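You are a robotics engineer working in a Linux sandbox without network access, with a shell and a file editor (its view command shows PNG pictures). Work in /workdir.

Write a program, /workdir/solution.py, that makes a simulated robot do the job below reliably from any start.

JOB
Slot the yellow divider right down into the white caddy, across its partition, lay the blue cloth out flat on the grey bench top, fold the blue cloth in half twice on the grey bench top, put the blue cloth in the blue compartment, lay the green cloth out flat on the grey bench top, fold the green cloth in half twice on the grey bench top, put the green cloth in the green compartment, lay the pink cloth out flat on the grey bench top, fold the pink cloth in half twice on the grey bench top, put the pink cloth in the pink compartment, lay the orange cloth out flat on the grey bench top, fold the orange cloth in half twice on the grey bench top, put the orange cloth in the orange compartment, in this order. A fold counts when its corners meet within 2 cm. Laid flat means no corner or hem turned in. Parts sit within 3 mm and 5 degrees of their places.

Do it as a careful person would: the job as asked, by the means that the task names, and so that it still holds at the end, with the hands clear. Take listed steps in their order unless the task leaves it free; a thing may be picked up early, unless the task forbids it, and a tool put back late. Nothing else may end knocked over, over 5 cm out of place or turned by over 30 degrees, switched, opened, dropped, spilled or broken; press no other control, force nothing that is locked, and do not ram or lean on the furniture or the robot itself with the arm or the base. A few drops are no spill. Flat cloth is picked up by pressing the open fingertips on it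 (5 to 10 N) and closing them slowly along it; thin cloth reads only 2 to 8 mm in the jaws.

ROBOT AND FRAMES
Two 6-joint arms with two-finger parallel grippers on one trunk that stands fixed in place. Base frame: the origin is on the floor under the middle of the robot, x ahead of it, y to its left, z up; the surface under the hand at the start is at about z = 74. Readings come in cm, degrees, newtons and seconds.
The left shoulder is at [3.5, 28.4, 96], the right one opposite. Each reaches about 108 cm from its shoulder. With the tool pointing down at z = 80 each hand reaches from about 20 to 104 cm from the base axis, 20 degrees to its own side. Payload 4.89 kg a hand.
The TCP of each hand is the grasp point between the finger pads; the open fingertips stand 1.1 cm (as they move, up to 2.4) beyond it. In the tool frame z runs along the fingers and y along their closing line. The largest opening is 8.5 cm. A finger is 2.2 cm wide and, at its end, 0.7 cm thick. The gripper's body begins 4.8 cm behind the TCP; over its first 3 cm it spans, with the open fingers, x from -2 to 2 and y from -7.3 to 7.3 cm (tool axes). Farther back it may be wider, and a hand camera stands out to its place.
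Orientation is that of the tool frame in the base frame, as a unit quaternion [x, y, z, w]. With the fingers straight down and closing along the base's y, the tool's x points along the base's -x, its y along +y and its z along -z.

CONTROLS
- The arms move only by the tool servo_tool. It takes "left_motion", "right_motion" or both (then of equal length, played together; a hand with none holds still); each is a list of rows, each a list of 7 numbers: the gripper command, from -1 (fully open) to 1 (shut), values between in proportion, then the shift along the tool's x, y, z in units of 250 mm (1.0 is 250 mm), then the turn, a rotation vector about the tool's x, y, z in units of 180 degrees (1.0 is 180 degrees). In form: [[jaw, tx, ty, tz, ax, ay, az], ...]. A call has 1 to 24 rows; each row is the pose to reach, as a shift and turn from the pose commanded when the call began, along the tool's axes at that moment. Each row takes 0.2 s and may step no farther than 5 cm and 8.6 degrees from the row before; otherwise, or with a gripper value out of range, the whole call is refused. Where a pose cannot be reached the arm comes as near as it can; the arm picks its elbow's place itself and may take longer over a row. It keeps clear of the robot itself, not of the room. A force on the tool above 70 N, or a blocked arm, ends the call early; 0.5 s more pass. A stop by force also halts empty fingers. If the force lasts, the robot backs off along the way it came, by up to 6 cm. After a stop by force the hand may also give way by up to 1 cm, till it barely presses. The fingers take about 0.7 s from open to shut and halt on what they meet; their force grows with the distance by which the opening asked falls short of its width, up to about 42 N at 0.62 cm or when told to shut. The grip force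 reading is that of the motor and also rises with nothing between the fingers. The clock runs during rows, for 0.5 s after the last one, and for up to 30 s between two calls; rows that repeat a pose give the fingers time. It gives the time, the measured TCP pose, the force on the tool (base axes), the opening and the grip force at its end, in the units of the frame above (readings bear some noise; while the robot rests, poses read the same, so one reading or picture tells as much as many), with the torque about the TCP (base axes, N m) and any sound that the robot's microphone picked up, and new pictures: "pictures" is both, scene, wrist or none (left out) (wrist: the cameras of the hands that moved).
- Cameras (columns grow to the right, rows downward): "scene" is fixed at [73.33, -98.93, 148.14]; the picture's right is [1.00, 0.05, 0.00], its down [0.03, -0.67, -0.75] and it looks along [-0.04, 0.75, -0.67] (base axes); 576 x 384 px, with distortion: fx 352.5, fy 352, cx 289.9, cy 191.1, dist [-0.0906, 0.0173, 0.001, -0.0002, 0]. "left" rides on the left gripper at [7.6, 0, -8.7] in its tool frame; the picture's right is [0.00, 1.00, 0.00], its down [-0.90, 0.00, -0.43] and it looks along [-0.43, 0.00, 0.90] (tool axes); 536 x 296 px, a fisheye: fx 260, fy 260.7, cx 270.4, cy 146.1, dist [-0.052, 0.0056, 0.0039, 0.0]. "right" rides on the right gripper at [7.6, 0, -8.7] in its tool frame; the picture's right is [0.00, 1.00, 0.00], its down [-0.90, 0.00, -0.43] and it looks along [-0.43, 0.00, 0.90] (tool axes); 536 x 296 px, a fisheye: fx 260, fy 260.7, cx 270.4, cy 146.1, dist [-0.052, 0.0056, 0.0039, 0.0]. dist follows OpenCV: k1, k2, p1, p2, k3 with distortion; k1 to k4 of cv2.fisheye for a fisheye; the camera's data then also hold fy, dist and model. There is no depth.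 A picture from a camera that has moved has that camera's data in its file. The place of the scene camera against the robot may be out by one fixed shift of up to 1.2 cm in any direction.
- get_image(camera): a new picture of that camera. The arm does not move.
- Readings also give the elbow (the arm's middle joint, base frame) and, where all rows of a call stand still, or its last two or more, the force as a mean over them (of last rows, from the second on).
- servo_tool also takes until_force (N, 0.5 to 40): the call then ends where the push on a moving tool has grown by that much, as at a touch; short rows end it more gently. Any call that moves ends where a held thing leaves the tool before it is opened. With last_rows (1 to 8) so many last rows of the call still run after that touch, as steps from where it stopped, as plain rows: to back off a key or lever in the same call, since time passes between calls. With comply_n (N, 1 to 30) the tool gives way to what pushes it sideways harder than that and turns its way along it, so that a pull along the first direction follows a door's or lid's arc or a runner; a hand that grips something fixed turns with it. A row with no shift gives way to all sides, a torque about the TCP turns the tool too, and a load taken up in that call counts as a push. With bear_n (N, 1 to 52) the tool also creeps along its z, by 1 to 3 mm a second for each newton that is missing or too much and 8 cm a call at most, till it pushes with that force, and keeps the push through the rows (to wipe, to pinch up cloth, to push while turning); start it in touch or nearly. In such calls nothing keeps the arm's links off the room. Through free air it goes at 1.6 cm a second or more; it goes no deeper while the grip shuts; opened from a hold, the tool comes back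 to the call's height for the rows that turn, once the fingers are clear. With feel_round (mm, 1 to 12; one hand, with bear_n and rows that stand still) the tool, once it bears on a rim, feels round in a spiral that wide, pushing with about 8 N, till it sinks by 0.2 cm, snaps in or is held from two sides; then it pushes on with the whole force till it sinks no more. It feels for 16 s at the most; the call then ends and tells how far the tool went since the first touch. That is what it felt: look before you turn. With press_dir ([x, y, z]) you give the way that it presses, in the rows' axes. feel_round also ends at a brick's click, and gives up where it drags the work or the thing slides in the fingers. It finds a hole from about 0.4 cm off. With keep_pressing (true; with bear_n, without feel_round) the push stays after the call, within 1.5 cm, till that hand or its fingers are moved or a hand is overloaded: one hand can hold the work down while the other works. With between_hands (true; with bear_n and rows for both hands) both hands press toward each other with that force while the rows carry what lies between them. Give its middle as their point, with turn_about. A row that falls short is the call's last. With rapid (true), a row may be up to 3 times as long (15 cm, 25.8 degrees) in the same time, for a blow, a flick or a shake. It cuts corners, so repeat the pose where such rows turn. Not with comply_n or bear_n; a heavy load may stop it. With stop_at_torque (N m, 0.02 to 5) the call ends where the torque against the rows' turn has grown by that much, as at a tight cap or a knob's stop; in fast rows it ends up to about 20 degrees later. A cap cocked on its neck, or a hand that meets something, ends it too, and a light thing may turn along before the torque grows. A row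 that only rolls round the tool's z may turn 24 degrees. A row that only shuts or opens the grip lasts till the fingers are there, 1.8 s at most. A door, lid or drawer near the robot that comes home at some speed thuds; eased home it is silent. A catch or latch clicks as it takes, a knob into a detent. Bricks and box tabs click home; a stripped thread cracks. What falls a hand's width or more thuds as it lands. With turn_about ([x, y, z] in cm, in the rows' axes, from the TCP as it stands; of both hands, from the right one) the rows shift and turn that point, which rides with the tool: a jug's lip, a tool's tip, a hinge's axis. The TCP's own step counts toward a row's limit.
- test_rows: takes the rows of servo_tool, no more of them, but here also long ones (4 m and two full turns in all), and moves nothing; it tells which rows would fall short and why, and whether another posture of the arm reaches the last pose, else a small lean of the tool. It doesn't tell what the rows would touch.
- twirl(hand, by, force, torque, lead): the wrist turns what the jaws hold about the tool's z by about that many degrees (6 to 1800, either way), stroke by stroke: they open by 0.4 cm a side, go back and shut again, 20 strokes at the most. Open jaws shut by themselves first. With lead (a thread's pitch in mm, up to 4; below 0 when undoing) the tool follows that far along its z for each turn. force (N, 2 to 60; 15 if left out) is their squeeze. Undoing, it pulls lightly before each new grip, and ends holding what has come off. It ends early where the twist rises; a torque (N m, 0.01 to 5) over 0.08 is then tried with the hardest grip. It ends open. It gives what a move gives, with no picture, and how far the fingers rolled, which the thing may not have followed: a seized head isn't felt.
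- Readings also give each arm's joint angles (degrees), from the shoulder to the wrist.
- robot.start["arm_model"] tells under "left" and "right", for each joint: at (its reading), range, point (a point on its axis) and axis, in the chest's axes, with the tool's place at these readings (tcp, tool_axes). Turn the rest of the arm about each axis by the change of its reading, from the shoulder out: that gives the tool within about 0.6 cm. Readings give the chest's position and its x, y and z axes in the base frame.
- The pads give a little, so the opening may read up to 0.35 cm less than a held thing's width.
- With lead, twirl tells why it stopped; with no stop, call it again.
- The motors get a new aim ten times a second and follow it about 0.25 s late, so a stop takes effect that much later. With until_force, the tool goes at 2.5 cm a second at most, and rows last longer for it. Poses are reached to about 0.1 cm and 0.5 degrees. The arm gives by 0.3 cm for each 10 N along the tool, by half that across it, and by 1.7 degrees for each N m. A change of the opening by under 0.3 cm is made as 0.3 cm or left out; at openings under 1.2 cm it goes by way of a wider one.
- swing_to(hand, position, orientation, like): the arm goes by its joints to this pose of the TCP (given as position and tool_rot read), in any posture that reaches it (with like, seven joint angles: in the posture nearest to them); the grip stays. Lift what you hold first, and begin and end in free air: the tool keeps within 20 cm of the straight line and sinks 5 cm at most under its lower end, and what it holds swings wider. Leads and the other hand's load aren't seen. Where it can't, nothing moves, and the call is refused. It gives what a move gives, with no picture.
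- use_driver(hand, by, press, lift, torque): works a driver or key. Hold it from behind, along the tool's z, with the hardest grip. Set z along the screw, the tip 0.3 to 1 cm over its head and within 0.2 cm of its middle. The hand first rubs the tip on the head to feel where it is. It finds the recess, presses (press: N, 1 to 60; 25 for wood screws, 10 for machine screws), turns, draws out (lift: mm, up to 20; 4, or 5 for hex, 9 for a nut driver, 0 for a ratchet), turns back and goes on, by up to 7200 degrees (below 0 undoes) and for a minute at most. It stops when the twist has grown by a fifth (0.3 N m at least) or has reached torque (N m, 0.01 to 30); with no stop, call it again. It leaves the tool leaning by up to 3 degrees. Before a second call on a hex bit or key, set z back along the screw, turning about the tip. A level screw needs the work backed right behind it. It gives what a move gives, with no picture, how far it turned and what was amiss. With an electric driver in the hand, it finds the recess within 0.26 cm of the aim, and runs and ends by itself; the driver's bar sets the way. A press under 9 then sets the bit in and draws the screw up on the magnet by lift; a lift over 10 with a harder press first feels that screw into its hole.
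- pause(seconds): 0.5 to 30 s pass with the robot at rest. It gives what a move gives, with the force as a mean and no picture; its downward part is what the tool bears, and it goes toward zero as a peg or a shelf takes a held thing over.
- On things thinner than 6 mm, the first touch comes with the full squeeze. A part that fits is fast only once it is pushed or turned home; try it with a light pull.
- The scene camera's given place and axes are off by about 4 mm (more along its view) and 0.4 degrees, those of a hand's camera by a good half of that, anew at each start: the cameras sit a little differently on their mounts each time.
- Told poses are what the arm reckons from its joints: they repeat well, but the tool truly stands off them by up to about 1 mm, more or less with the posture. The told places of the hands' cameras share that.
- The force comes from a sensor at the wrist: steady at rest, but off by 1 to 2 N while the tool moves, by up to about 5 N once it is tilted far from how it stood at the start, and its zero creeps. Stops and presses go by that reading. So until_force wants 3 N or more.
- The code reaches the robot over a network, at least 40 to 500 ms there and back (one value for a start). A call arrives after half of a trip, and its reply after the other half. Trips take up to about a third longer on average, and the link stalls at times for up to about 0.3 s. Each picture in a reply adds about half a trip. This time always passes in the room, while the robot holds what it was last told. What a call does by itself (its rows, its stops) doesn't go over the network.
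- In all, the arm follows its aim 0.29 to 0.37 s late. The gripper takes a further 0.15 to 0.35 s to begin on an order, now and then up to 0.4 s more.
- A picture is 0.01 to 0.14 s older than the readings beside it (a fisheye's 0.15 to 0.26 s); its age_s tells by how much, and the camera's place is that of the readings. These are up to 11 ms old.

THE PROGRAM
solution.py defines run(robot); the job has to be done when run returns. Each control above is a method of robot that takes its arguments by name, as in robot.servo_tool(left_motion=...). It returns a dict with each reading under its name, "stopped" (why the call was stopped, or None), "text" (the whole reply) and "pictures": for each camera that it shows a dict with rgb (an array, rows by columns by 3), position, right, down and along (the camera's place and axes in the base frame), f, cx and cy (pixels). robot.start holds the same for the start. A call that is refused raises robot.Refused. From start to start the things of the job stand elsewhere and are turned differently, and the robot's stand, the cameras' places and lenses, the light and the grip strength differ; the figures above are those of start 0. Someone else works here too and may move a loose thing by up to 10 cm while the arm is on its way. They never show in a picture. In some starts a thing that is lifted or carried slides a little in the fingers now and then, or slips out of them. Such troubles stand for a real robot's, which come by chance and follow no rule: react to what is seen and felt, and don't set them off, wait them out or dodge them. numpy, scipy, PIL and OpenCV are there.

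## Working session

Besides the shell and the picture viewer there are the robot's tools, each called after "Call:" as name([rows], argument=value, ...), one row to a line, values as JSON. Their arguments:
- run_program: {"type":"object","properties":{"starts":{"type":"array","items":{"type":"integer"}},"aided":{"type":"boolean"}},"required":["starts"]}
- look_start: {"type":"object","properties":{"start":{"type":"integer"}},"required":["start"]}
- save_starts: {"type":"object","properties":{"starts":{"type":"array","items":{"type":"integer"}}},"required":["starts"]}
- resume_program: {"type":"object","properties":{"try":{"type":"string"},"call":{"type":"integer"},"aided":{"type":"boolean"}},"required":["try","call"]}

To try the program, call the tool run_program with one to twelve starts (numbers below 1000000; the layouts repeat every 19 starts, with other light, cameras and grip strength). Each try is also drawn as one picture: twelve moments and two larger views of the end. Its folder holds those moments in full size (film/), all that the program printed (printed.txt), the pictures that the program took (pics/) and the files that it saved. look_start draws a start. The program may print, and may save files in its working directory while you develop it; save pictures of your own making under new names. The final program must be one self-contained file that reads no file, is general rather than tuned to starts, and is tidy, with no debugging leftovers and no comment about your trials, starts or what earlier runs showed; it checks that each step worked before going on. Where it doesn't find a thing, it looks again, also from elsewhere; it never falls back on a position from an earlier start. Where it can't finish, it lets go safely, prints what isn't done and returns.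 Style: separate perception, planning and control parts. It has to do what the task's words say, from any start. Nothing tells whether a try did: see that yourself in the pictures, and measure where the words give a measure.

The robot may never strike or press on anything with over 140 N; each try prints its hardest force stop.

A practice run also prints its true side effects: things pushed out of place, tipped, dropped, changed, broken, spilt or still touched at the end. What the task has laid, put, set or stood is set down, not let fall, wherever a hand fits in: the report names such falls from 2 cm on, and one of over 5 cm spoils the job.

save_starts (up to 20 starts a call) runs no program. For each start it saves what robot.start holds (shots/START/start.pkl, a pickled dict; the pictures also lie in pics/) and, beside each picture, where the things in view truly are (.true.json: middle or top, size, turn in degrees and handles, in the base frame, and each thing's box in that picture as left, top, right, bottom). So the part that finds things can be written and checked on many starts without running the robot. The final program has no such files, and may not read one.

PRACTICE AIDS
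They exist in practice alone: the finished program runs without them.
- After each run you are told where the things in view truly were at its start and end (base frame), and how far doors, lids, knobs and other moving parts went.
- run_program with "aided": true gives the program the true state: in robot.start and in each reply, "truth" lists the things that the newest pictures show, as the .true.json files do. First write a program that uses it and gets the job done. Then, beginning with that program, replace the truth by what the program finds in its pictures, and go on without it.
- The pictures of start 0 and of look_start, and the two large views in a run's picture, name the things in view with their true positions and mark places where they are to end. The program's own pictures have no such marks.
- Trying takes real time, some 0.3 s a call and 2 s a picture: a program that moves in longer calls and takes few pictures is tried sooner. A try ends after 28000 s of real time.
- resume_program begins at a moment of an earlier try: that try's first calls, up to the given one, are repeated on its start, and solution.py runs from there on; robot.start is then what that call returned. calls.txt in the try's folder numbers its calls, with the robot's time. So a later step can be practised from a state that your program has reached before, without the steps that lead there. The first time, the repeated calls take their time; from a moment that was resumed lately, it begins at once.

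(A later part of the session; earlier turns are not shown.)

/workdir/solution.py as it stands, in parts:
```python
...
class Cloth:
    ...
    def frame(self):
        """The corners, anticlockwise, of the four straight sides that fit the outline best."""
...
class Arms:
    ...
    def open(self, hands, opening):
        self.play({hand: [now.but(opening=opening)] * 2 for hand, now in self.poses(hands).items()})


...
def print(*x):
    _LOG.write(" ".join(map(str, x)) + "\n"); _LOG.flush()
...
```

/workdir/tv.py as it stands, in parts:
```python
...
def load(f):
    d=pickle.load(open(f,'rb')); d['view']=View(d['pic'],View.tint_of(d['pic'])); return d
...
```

View /workdir/v/a.png

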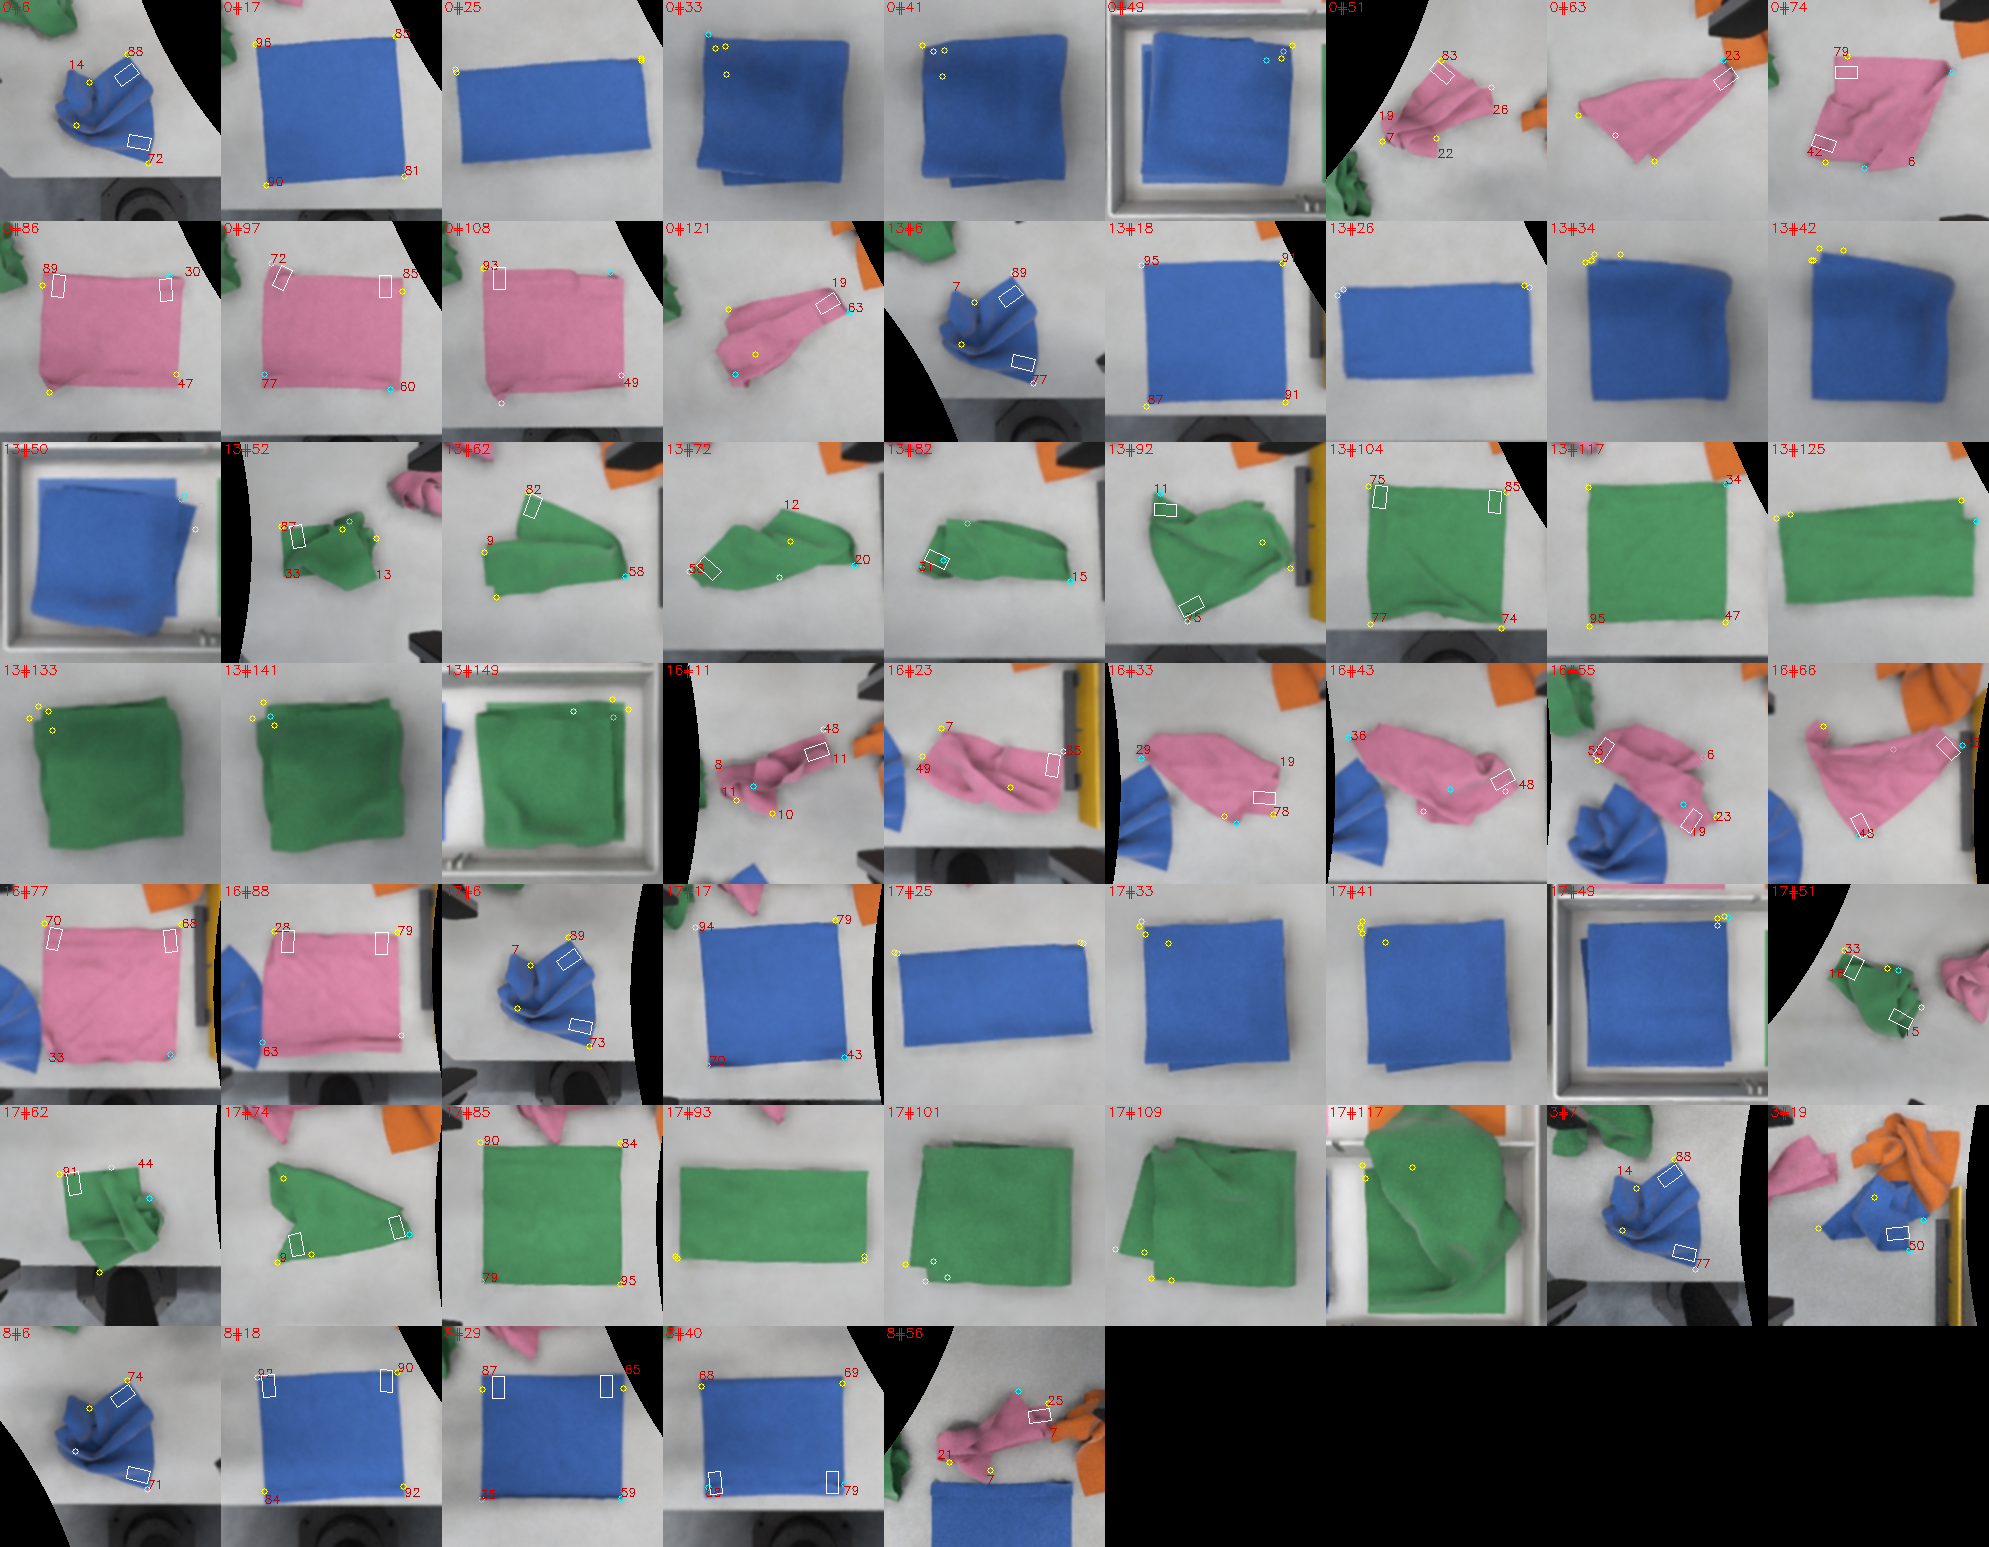

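```bash
cd /workdir && for s in 0 3 8 16; do echo == $s; grep -B2 -A2 "TROUBLE" runs/011_start$s/log.txt | cut -c1-330; done; grep "^7 \|^6 \|^5 " runs/011_start16/calls.txt | cut -c1-300
```

```text
== 0
  #127 1189s t=424.2 put_away>lay_flat>spread>open | r [55.77, 19.14, 76.47] F[-1.11, -0.44, 2.33] w1.56 g0.1
  #128 1194s t=426.0 lay_flat>spread>follow | r [53.85, 22.52, 78.11] F[-0.8, 0.9, -0.4] w1.56 g0.2
VAR TROUBLE a hand fell short of its goal
  #129 1197s t=428.1 put_away>lay_flat>let_go>open | l [48.2, 41.92, 104.01] F[0.26, -0.47, -0.19] w4.08 g0.1 | r [53.85, 22.51, 78.12] F[-0.69, 0.62, -0.57] w4.04 g0.1
  #130 1199s t=429.5 put_away>lay_flat>let_go | l [48.19, 41.93, 112.01] F[-0.2, -0.6, -0.2] w4.08 g0.1 | r [53.86, 22.54, 86.11] F[-0.8, 0.3, -0.9] w4.04 g0.1
  #131 1202s t=431.6 look_down>travel>follow | l [48.2, 41.93, 112.03] F[-0.5, -0.5, 0.0] w4.08 g0.1 | r [53.86, 22.55, 86.12] F[-0.7, 0.1, -0.4] w4.36 g0.1
VAR TROUBLE a hand fell short of its goal
  #132 1205s t=433.7 let_go>open | l [48.2, 41.93, 112.03] F[-0.36, -0.52, 0.11] w4.08 g0.0 | r [53.86, 22.55, 86.12] F[-0.69, 0.39, -0.55] w4.04 g0.1
  #133 1207s t=435.1 let_go | l [48.17, 41.94, 119.98] F[-0.2, -0.8, -0.2] w4.08 g0.1 | r [53.28, 21.66, 94.05] F[-0.1, 0.2, -0.9] w4.04 g0.0
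== 3
  #11 94s t=35.6 lay_flat>spread>follow | l [62.36, 9.05, 101.04] F[0.1, 0.1, -0.9] w0.2 g32.2 | r [62.3, -6.09, 100.97] F[1.0, -0.2, 0.1] w0.05 g32.1
  #12 114s t=40.4 lay_flat>spread>stretch>stretch | l [62.29, 12.6, 100.96] F[-0.2, -2.4, -0.6] w0.2 g31.8 | r [62.26, -9.5, 100.93] F[0.3, 2.6, 0.6] w0.05 g31.6 >> ["stopped in row 20 (left hand): the force on the tool changed by as much as was asked; the commanded pose now lies on the row's line, as far along as the tool got"]
VAR TROUBLE the cloth slipped out of the fingers
  #13 127s t=43.9 put_away>lay_flat>let_go | l [62.22, 12.49, 95.39] F[0.1, -4.7, 0.3] w0.2 g31.7 >> ["stopped in row 14 (left hand): the force on the tool changed by as much as was asked; the commanded pose now lies on the row's line, as far along as the tool got"]
  #14 137s t=46.6 put_away>lay_flat>let_go>open | l [62.3, 12.48, 95.41] F[-0.03, -0.54, -0.42] w4.0 g0.1 | r [62.21, -9.17, 100.77] F[0.54, 0.56, -0.14] w4.05 g0.0
--
  #25 217s t=78.4 put_away>lay_flat>spread>open | l [39.02, 17.26, 76.62] F[-0.82, 0.2, 0.9] w1.52 g0.0
  #26 220s t=79.5 lay_flat>spread>follow | l [38.84, 17.61, 76.63] F[-0.6, -0.5, 1.2] w1.52 g0.1
VAR TROUBLE a hand fell short of its goal
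  #27 225s t=81.6 put_away>lay_flat>let_go>open | l [38.87, 17.6, 76.72] F[-0.19, -0.54, 2.42] w4.12 g0.1 | r [47.93, -42.03, 104.07] F[0.0, 0.36, 0.28] w4.05 g0.0
  #28 228s t=82.7 put_away>lay_flat>let_go | l [38.88, 17.6, 76.93] F[-0.9, -0.5, 1.6] w4.05 g0.0 | r [47.86, -41.99, 108.11] F[0.5, 0.2, 0.4] w4.05 g0.1
  #29 231s t=83.8 look_down>travel>follow | l [38.88, 17.6, 76.93] F[-0.6, -0.4, 2.0] w4.05 g0.1 | r [47.88, -42.0, 108.09] F[0.2, 0.2, 0.2] w4.05 g0.1
VAR TROUBLE a hand fell short of its goal
  #30 234s t=85.1 let_go>open | l [38.88, 17.6, 76.93] F[-0.81, -0.34, 1.91] w4.05 g0.0 | r [47.88, -42.0, 108.09] F[0.15, 0.28, 0.15] w4.05 g0.1
  #31 237s t=86.2 let_go | l [38.88, 17.61, 76.94] F[-0.8, -0.2, 2.0] w4.05 g0.0 | r [47.92, -41.97, 112.07] F[-0.6, 0.1, -0.4] w4.05 g0.1
  #32 238s t=87.3 look_down>travel>follow | l [38.88, 17.61, 76.94] F[-0.9, 0.0, 2.0] w4.05 g0.0 | r [47.93, -41.96, 112.06] F[0.0, 0.1, -0.4] w4.05 g0.0
VAR TROUBLE a hand fell short of its goal
  #33 241s t=88.6 let_go>open | l [38.88, 17.61, 76.94] F[-0.94, 0.04, 2.24] w4.05 g0.0 | r [47.93, -41.96, 112.06] F[-0.32, -0.05, -0.21] w4.05 g0.0
  #34 243s t=89.7 let_go | l [38.88, 17.61, 76.94] F[-1.0, 0.1, 2.1] w4.05 g0.0 | r [47.94, -41.99, 116.03] F[-0.4, 0.3, 0.6] w4.05 g0.1
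== 8
  #51 put_away>lay_flat>see_cloth>see_cloth>look_down>look right
  #52 359s t=142.4 look_down>travel>follow | r [59.38, 11.47, 112.89] F[0.1, 0.1, 0.2] w8.53 g0.1
VAR TROUBLE a hand fell short of its goal
  #53 360s t=144.1 let_go>open | l [47.98, 42.07, 103.94] F[0.06, -0.71, 0.02] w4.03 g0.1 | r [59.41, 11.47, 112.89] F[-0.1, -0.28, 0.25] w4.0 g0.0
  #54 361s t=145.4 let_go | l [47.99, 42.03, 111.91] F[-0.4, -0.9, 0.2] w4.03 g0.1 | r [53.03, 5.05, 120.93] F[0.0, 0.0, -0.3] w4.0 g0.1
--
  #62 422s t=168.8 put_away>lay_flat>spread>open | r [40.31, 35.29, 76.86] F[0.48, -0.07, 0.61] w1.48 g0.0
  #63 426s t=170.1 lay_flat>spread>follow | r [38.6, 38.62, 79.25] F[0.4, 0.1, 0.1] w1.48 g0.1
VAR TROUBLE a hand fell short of its goal
  #64 427s t=172.0 put_away>lay_flat>let_go>open | l [48.26, 42.23, 104.01] F[-0.04, 0.01, 0.58] w4.0 g0.1 | r [38.6, 38.65, 79.29] F[0.52, 0.22, 0.1] w4.0 g0.1
  #65 428s t=173.1 put_away>lay_flat>let_go | l [48.25, 42.26, 111.96] F[-0.2, -0.5, -0.7] w4.0 g0.1 | r [37.82, 36.84, 87.3] F[0.2, 0.0, -0.1] w4.0 g0.1
--
  #72 440s t=187.0 look_down>travel>follow | l [50.03, 29.68, 116.66] F[-0.09, -0.57, 0.6] w8.53 g0.1 | r [47.99, -42.1, 103.92] F[-0.24, -0.36, -0.18] w8.53 g0.1
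  #73 put_away>lay_flat>see_cloth>see_cloth>look_down>look left
VAR TROUBLE the pink cloth is nowhere to be seen
  #74 442s t=188.9 let_go>open | l [50.03, 29.72, 116.66] F[0.18, -0.31, 0.08] w4.03 g0.0 | r [47.99, -42.09, 103.95] F[0.34, 0.17, 0.2] w4.0 g0.0
  #75 443s t=190.0 let_go | l [50.12, 29.73, 124.77] F[-0.4, -0.8, -0.4] w4.03 g0.1 | r [47.99, -42.07, 112.02] F[0.2, 0.2, -0.3] w4.0 g0.0
== 16
  #5 20s t=12.2 look_down>travel>follow | r [45.29, -6.89, 102.82] F[0.4, -0.3, 0.2] w8.52 g0.0
  #6 23s t=14.5 look_down>travel>follow | r [42.84, 25.42, 101.93] F[0.3, -1.2, -0.5] w8.52 g0.0
VAR TROUBLE a hand fell short of its goal
  #7 26s t=16.5 let_go>open | l [47.96, 41.99, 103.97] F[0.53, -0.07, 0.24] w4.05 g0.1 | r [42.86, 25.39, 101.93] F[0.31, -1.31, -0.39] w3.96 g0.1
  #8 27s t=17.7 let_go | l [47.95, 41.98, 111.98] F[0.0, 0.3, 0.1] w4.05 g0.0 | r [42.31, 24.48, 109.95] F[0.5, -0.6, -0.1] w3.96 g0.1
--
  #96 835s t=302.8 lay_flat>spread>follow | l [47.71, 11.62, 76.9] F[0.0, 0.4, 0.7] w1.51 g0.0 | r [47.74, -5.65, 76.85] F[-0.1, 0.4, 0.9] w1.56 g0.1
  #97 846s t=306.2 lay_flat>spread>follow | l [36.59, 11.63, 79.34] F[-0.3, 0.0, 0.2] w1.51 g0.0 | r [36.61, -5.64, 79.38] F[-0.7, 1.0, 0.6] w1.56 g0.0
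VAR TROUBLE it would not lie flat
  #98 848s t=307.8 let_go>open | l [36.6, 11.63, 79.34] F[-0.14, 0.14, 0.21] w4.05 g0.1 | r [36.62, -5.64, 79.37] F[-0.46, 1.04, 0.44] w4.05 g0.1
  #99 850s t=308.9 let_go | l [36.58, 11.68, 87.33] F[0.2, 0.3, 0.8] w4.05 g0.0 | r [36.64, -5.61, 87.41] F[-0.9, 0.1, 0.8] w4.05 g0.0
5 12.2 s servo_tool
6 14.5 s servo_tool
7 16.5 s servo_tool
```

View /workdir/runs/011_start8/film.png

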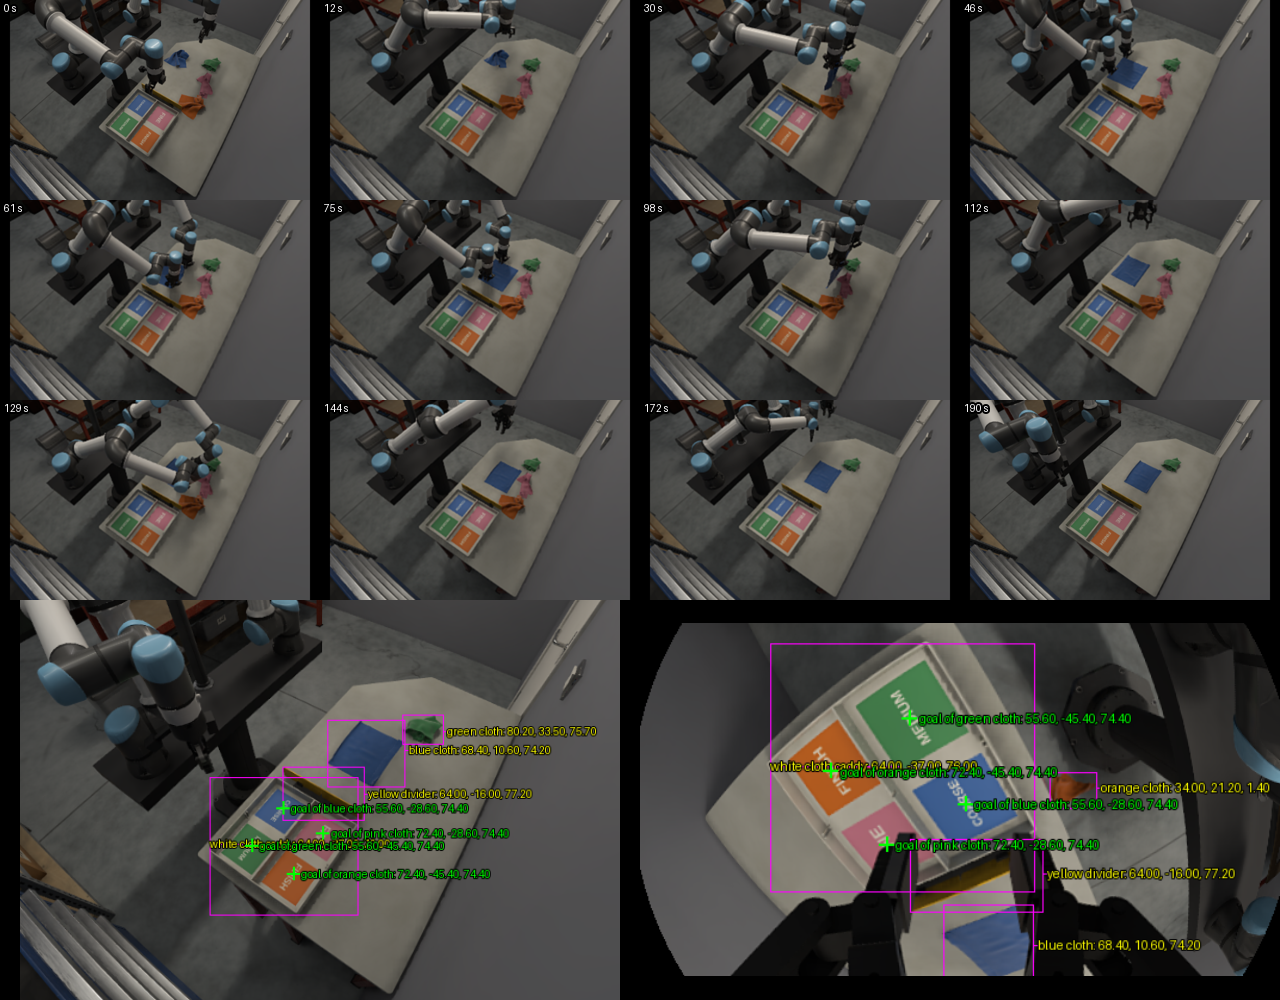

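```bash
cd /workdir
grep -l "test_rows" runs/*/solution.py | head -3; grep -h -i "fall short\|would" runs/00[1-5]*/printed.txt runs/00[1-5]*/log.txt 2>/dev/null | cut -c1-500 | sort | uniq | head -20; python3 - <<'E'
import pickle,numpy as np
s=pickle.load(open('/workdir/shots/0/start.pkl','rb'))
np.set_printoptions(precision=2,suppress=True)
for k,v in s['arm_model']['left'].items(): print(k,np.array(v))
E
```

```text
runs/005_start0/solution.py
runs/005_start1/solution.py
runs/005_start10/solution.py
{'stopped': None, 'text': "right hand would fall short: row 2 (row 2: the arm would meet the robot's body; short by 11.7 cm and 0.0 degrees; no clear posture reaches the last pose from here)", 'right hand would fall short': "row 2 (row 2: the arm would meet the robot's body; short by 11.7 cm and 0.0 degrees; no clear posture reaches the last pose from here)", 'pictures': {}}
{'stopped': None, 'text': "right hand would fall short: row 2 (row 2: the arm would meet the robot's body; short by 14.1 cm and 0.0 degrees; no clear posture reaches the last pose from here)", 'right hand would fall short': "row 2 (row 2: the arm would meet the robot's body; short by 14.1 cm and 0.0 degrees; no clear posture reaches the last pose from here)", 'pictures': {}}
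{'stopped': None, 'text': "right hand would fall short: row 2 (row 2: the arm would meet the robot's body; short by 15.0 cm and 0.0 degrees; no clear posture reaches the last pose from here)", 'right hand would fall short': "row 2 (row 2: the arm would meet the robot's body; short by 15.0 cm and 0.0 degrees; no clear posture reaches the last pose from here)", 'pictures': {}}
{'stopped': None, 'text': "right hand would fall short: row 2 (row 2: the arm would meet the robot's body; short by 17.7 cm and 0.0 degrees; no clear posture reaches the last pose from here)", 'right hand would fall short': "row 2 (row 2: the arm would meet the robot's body; short by 17.7 cm and 0.0 degrees; no clear posture reaches the last pose from here)", 'pictures': {}}
{'stopped': None, 'text': "right hand would fall short: row 2 (row 2: the arm would meet the robot's body; short by 18.1 cm and 0.0 degrees; no clear posture reaches the last pose from here)", 'right hand would fall short': "row 2 (row 2: the arm would meet the robot's body; short by 18.1 cm and 0.0 degrees; no clear posture reaches the last pose from here)", 'pictures': {}}
{'stopped': None, 'text': 'right hand would fall short: row 1 (row 1: the arm would meet the other arm; short by 3.9 cm and 0.0 degrees; no clear posture reaches the last pose from here; it does with the tool turned by [6.0, 14.0, 0.0] degrees about the base axes)', 'right hand would fall short': 'row 1 (row 1: the arm would meet the other arm; short by 3.9 cm and 0.0 degrees; no clear posture reaches the last pose from here; it does with the tool turned by [6.0, 14.0, 0.0] degrees about the bas
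{'stopped': None, 'text': 'right hand would fall short: row 1 (row 1: the arm would meet the other arm; short by 4.0 cm and 0.0 degrees; no clear posture reaches the last pose from here; it does with the tool turned by [6.0, 14.0, 0.0] degrees about the base axes)', 'right hand would fall short': 'row 1 (row 1: the arm would meet the other arm; short by 4.0 cm and 0.0 degrees; no clear posture reaches the last pose from here; it does with the tool turned by [6.0, 14.0, 0.0] degrees about the bas
{'stopped': None, 'text': 'right hand would fall short: row 1 (row 1: the arm would meet the other arm; short by 4.1 cm and 0.0 degrees; no clear posture reaches the last pose from here; it does with the tool turned by [6.0, 14.0, 0.0] degrees about the base axes)', 'right hand would fall short': 'row 1 (row 1: the arm would meet the other arm; short by 4.1 cm and 0.0 degrees; no clear posture reaches the last pose from here; it does with the tool turned by [6.0, 14.0, 0.0] degrees about the bas
{'stopped': None, 'text': 'right hand would fall short: row 1 (row 1: the arm would meet the other arm; short by 4.5 cm and 0.0 degrees; no clear posture reaches the last pose from here; it does with the tool turned by [6.0, 14.0, 0.0] degrees about the base axes)', 'right hand would fall short': 'row 1 (row 1: the arm would meet the other arm; short by 4.5 cm and 0.0 degrees; no clear posture reaches the last pose from here; it does with the tool turned by [6.0, 14.0, 0.0] degrees about the bas
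{'stopped': None, 'text': 'right hand would fall short: row 1, 2 (row 1: joint 6 at its end (1 is at the shoulder); short by 2.2 cm and 73.0 degrees; another posture of the arm reaches the last pose)', 'right hand would fall short': 'row 1, 2 (row 1: joint 6 at its end (1 is at the shoulder); short by 2.2 cm and 73.0 degrees; another posture of the arm reaches the last pose)', 'pictures': {}}
{'stopped': None, 'text': 'right hand would fall short: row 2 (row 2: joint 3 at its end (1 is at the shoulder); short by 50.1 cm and 0.0 degrees; no clear posture reaches the last pose from here)', 'right hand would fall short': 'row 2 (row 2: joint 3 at its end (1 is at the shoulder); short by 50.1 cm and 0.0 degrees; no clear posture reaches the last pose from here)', 'pictures': {}}
{'stopped': None, 'text': 'right hand would fall short: row 2 (row 2: joint 6 at its end (1 is at the shoulder); short by 0.1 cm and 33.0 degrees; another posture of the arm reaches the last pose)', 'right hand would fall short': 'row 2 (row 2: joint 6 at its end (1 is at the shoulder); short by 0.1 cm and 33.0 degrees; another posture of the arm reaches the last pose)', 'pictures': {}}
{'stopped': None, 'text': 'right hand would fall short: row 2 (row 2: joint 6 at its end (1 is at the shoulder); short by 0.1 cm and 37.0 degrees; another posture of the arm reaches the last pose)', 'right hand would fall short': 'row 2 (row 2: joint 6 at its end (1 is at the shoulder); short by 0.1 cm and 37.0 degrees; another posture of the arm reaches the last pose)', 'pictures': {}}
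{'stopped': None, 'text': 'right hand would fall short: row 2 (row 2: joint 6 at its end (1 is at the shoulder); short by 0.2 cm and 37.0 degrees; another posture of the arm reaches the last pose)', 'right hand would fall short': 'row 2 (row 2: joint 6 at its end (1 is at the shoulder); short by 0.2 cm and 37.0 degrees; another posture of the arm reaches the last pose)', 'pictures': {}}
{'stopped': None, 'text': 'right hand would fall short: row 2 (row 2: joint 6 at its end (1 is at the shoulder); short by 0.2 cm and 38.0 degrees; another posture of the arm reaches the last pose)', 'right hand would fall short': 'row 2 (row 2: joint 6 at its end (1 is at the shoulder); short by 0.2 cm and 38.0 degrees; another posture of the arm reaches the last pose)', 'pictures': {}}
at [ 10.23  14.58   0.    92.03 106.61  90.01  10.23]
range [[-170.  170.]
 [ -95.  112.]
 [   0.    0.]
 [   2.  164.]
 [ -66.  273.]
 [-170.  170.]
 [-175.  175.]]
point [[ 6.   42.    0.  ]
 [ 3.55 28.42  0.  ]
 [ 3.55 28.42  0.  ]
 [16.41 39.41 41.13]
 [53.37 32.74 29.92]
 [51.12 20.24 29.92]
 [60.96 18.47 19.92]]
axis [[ 0.    0.   -1.  ]
 [ 0.18  0.98  0.  ]
 [ 0.    0.    0.  ]
 [ 0.18  0.98  0.  ]
 [-0.18 -0.98  0.  ]
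 [ 0.98 -0.18 -0.  ]
 [ 0.   -0.    1.  ]]
slides [False False False False False False False]
tcp [60.96 18.47  5.72]
tool_axes [[-1.  0.  0.]
 [ 0.  1.  0.]
 [-0.  0. -1.]]
```

```bash
cd /workdir && ls && wc -l src/*.py && cat build.sh
```

```text
__pycache__
build.sh
col.py
lib.py
mont.py
pics
runs
sheet.py
shots
solution.py
src
start0
t1.py
t2.py
t3.py
tv.py
v
    84 src/base0.py
    34 src/dev.py
    23 src/dev2.py
   119 src/e.py
    20 src/e1.py
    14 src/e10.py
    30 src/e2.py
    25 src/e3.py
    33 src/e4.py
    39 src/e5.py
    77 src/e6.py
    27 src/e7.py
    36 src/e8.py
    37 src/e9.py
    82 src/ex.py
    25 src/geo.py
    83 src/p0_head.py
   269 src/p1_percep.py
   155 src/p2_cloth.py
   137 src/p3_plan.py
   169 src/p4_clothplan.py
   119 src/p5_control.py
   109 src/p6_hands.py
   110 src/p7_job.py
  1856 total
#!/bin/bash
cd /workdir
if [ -n "$1" ]; then cat src/p[0-9]*.py src/dev.py src/dev2.py src/$1 > solution.py; else cat src/p[0-9]*.py > solution.py; fi
cat src/p[0-9]*.py > lib.py
python3 -m py_compile solution.py
```

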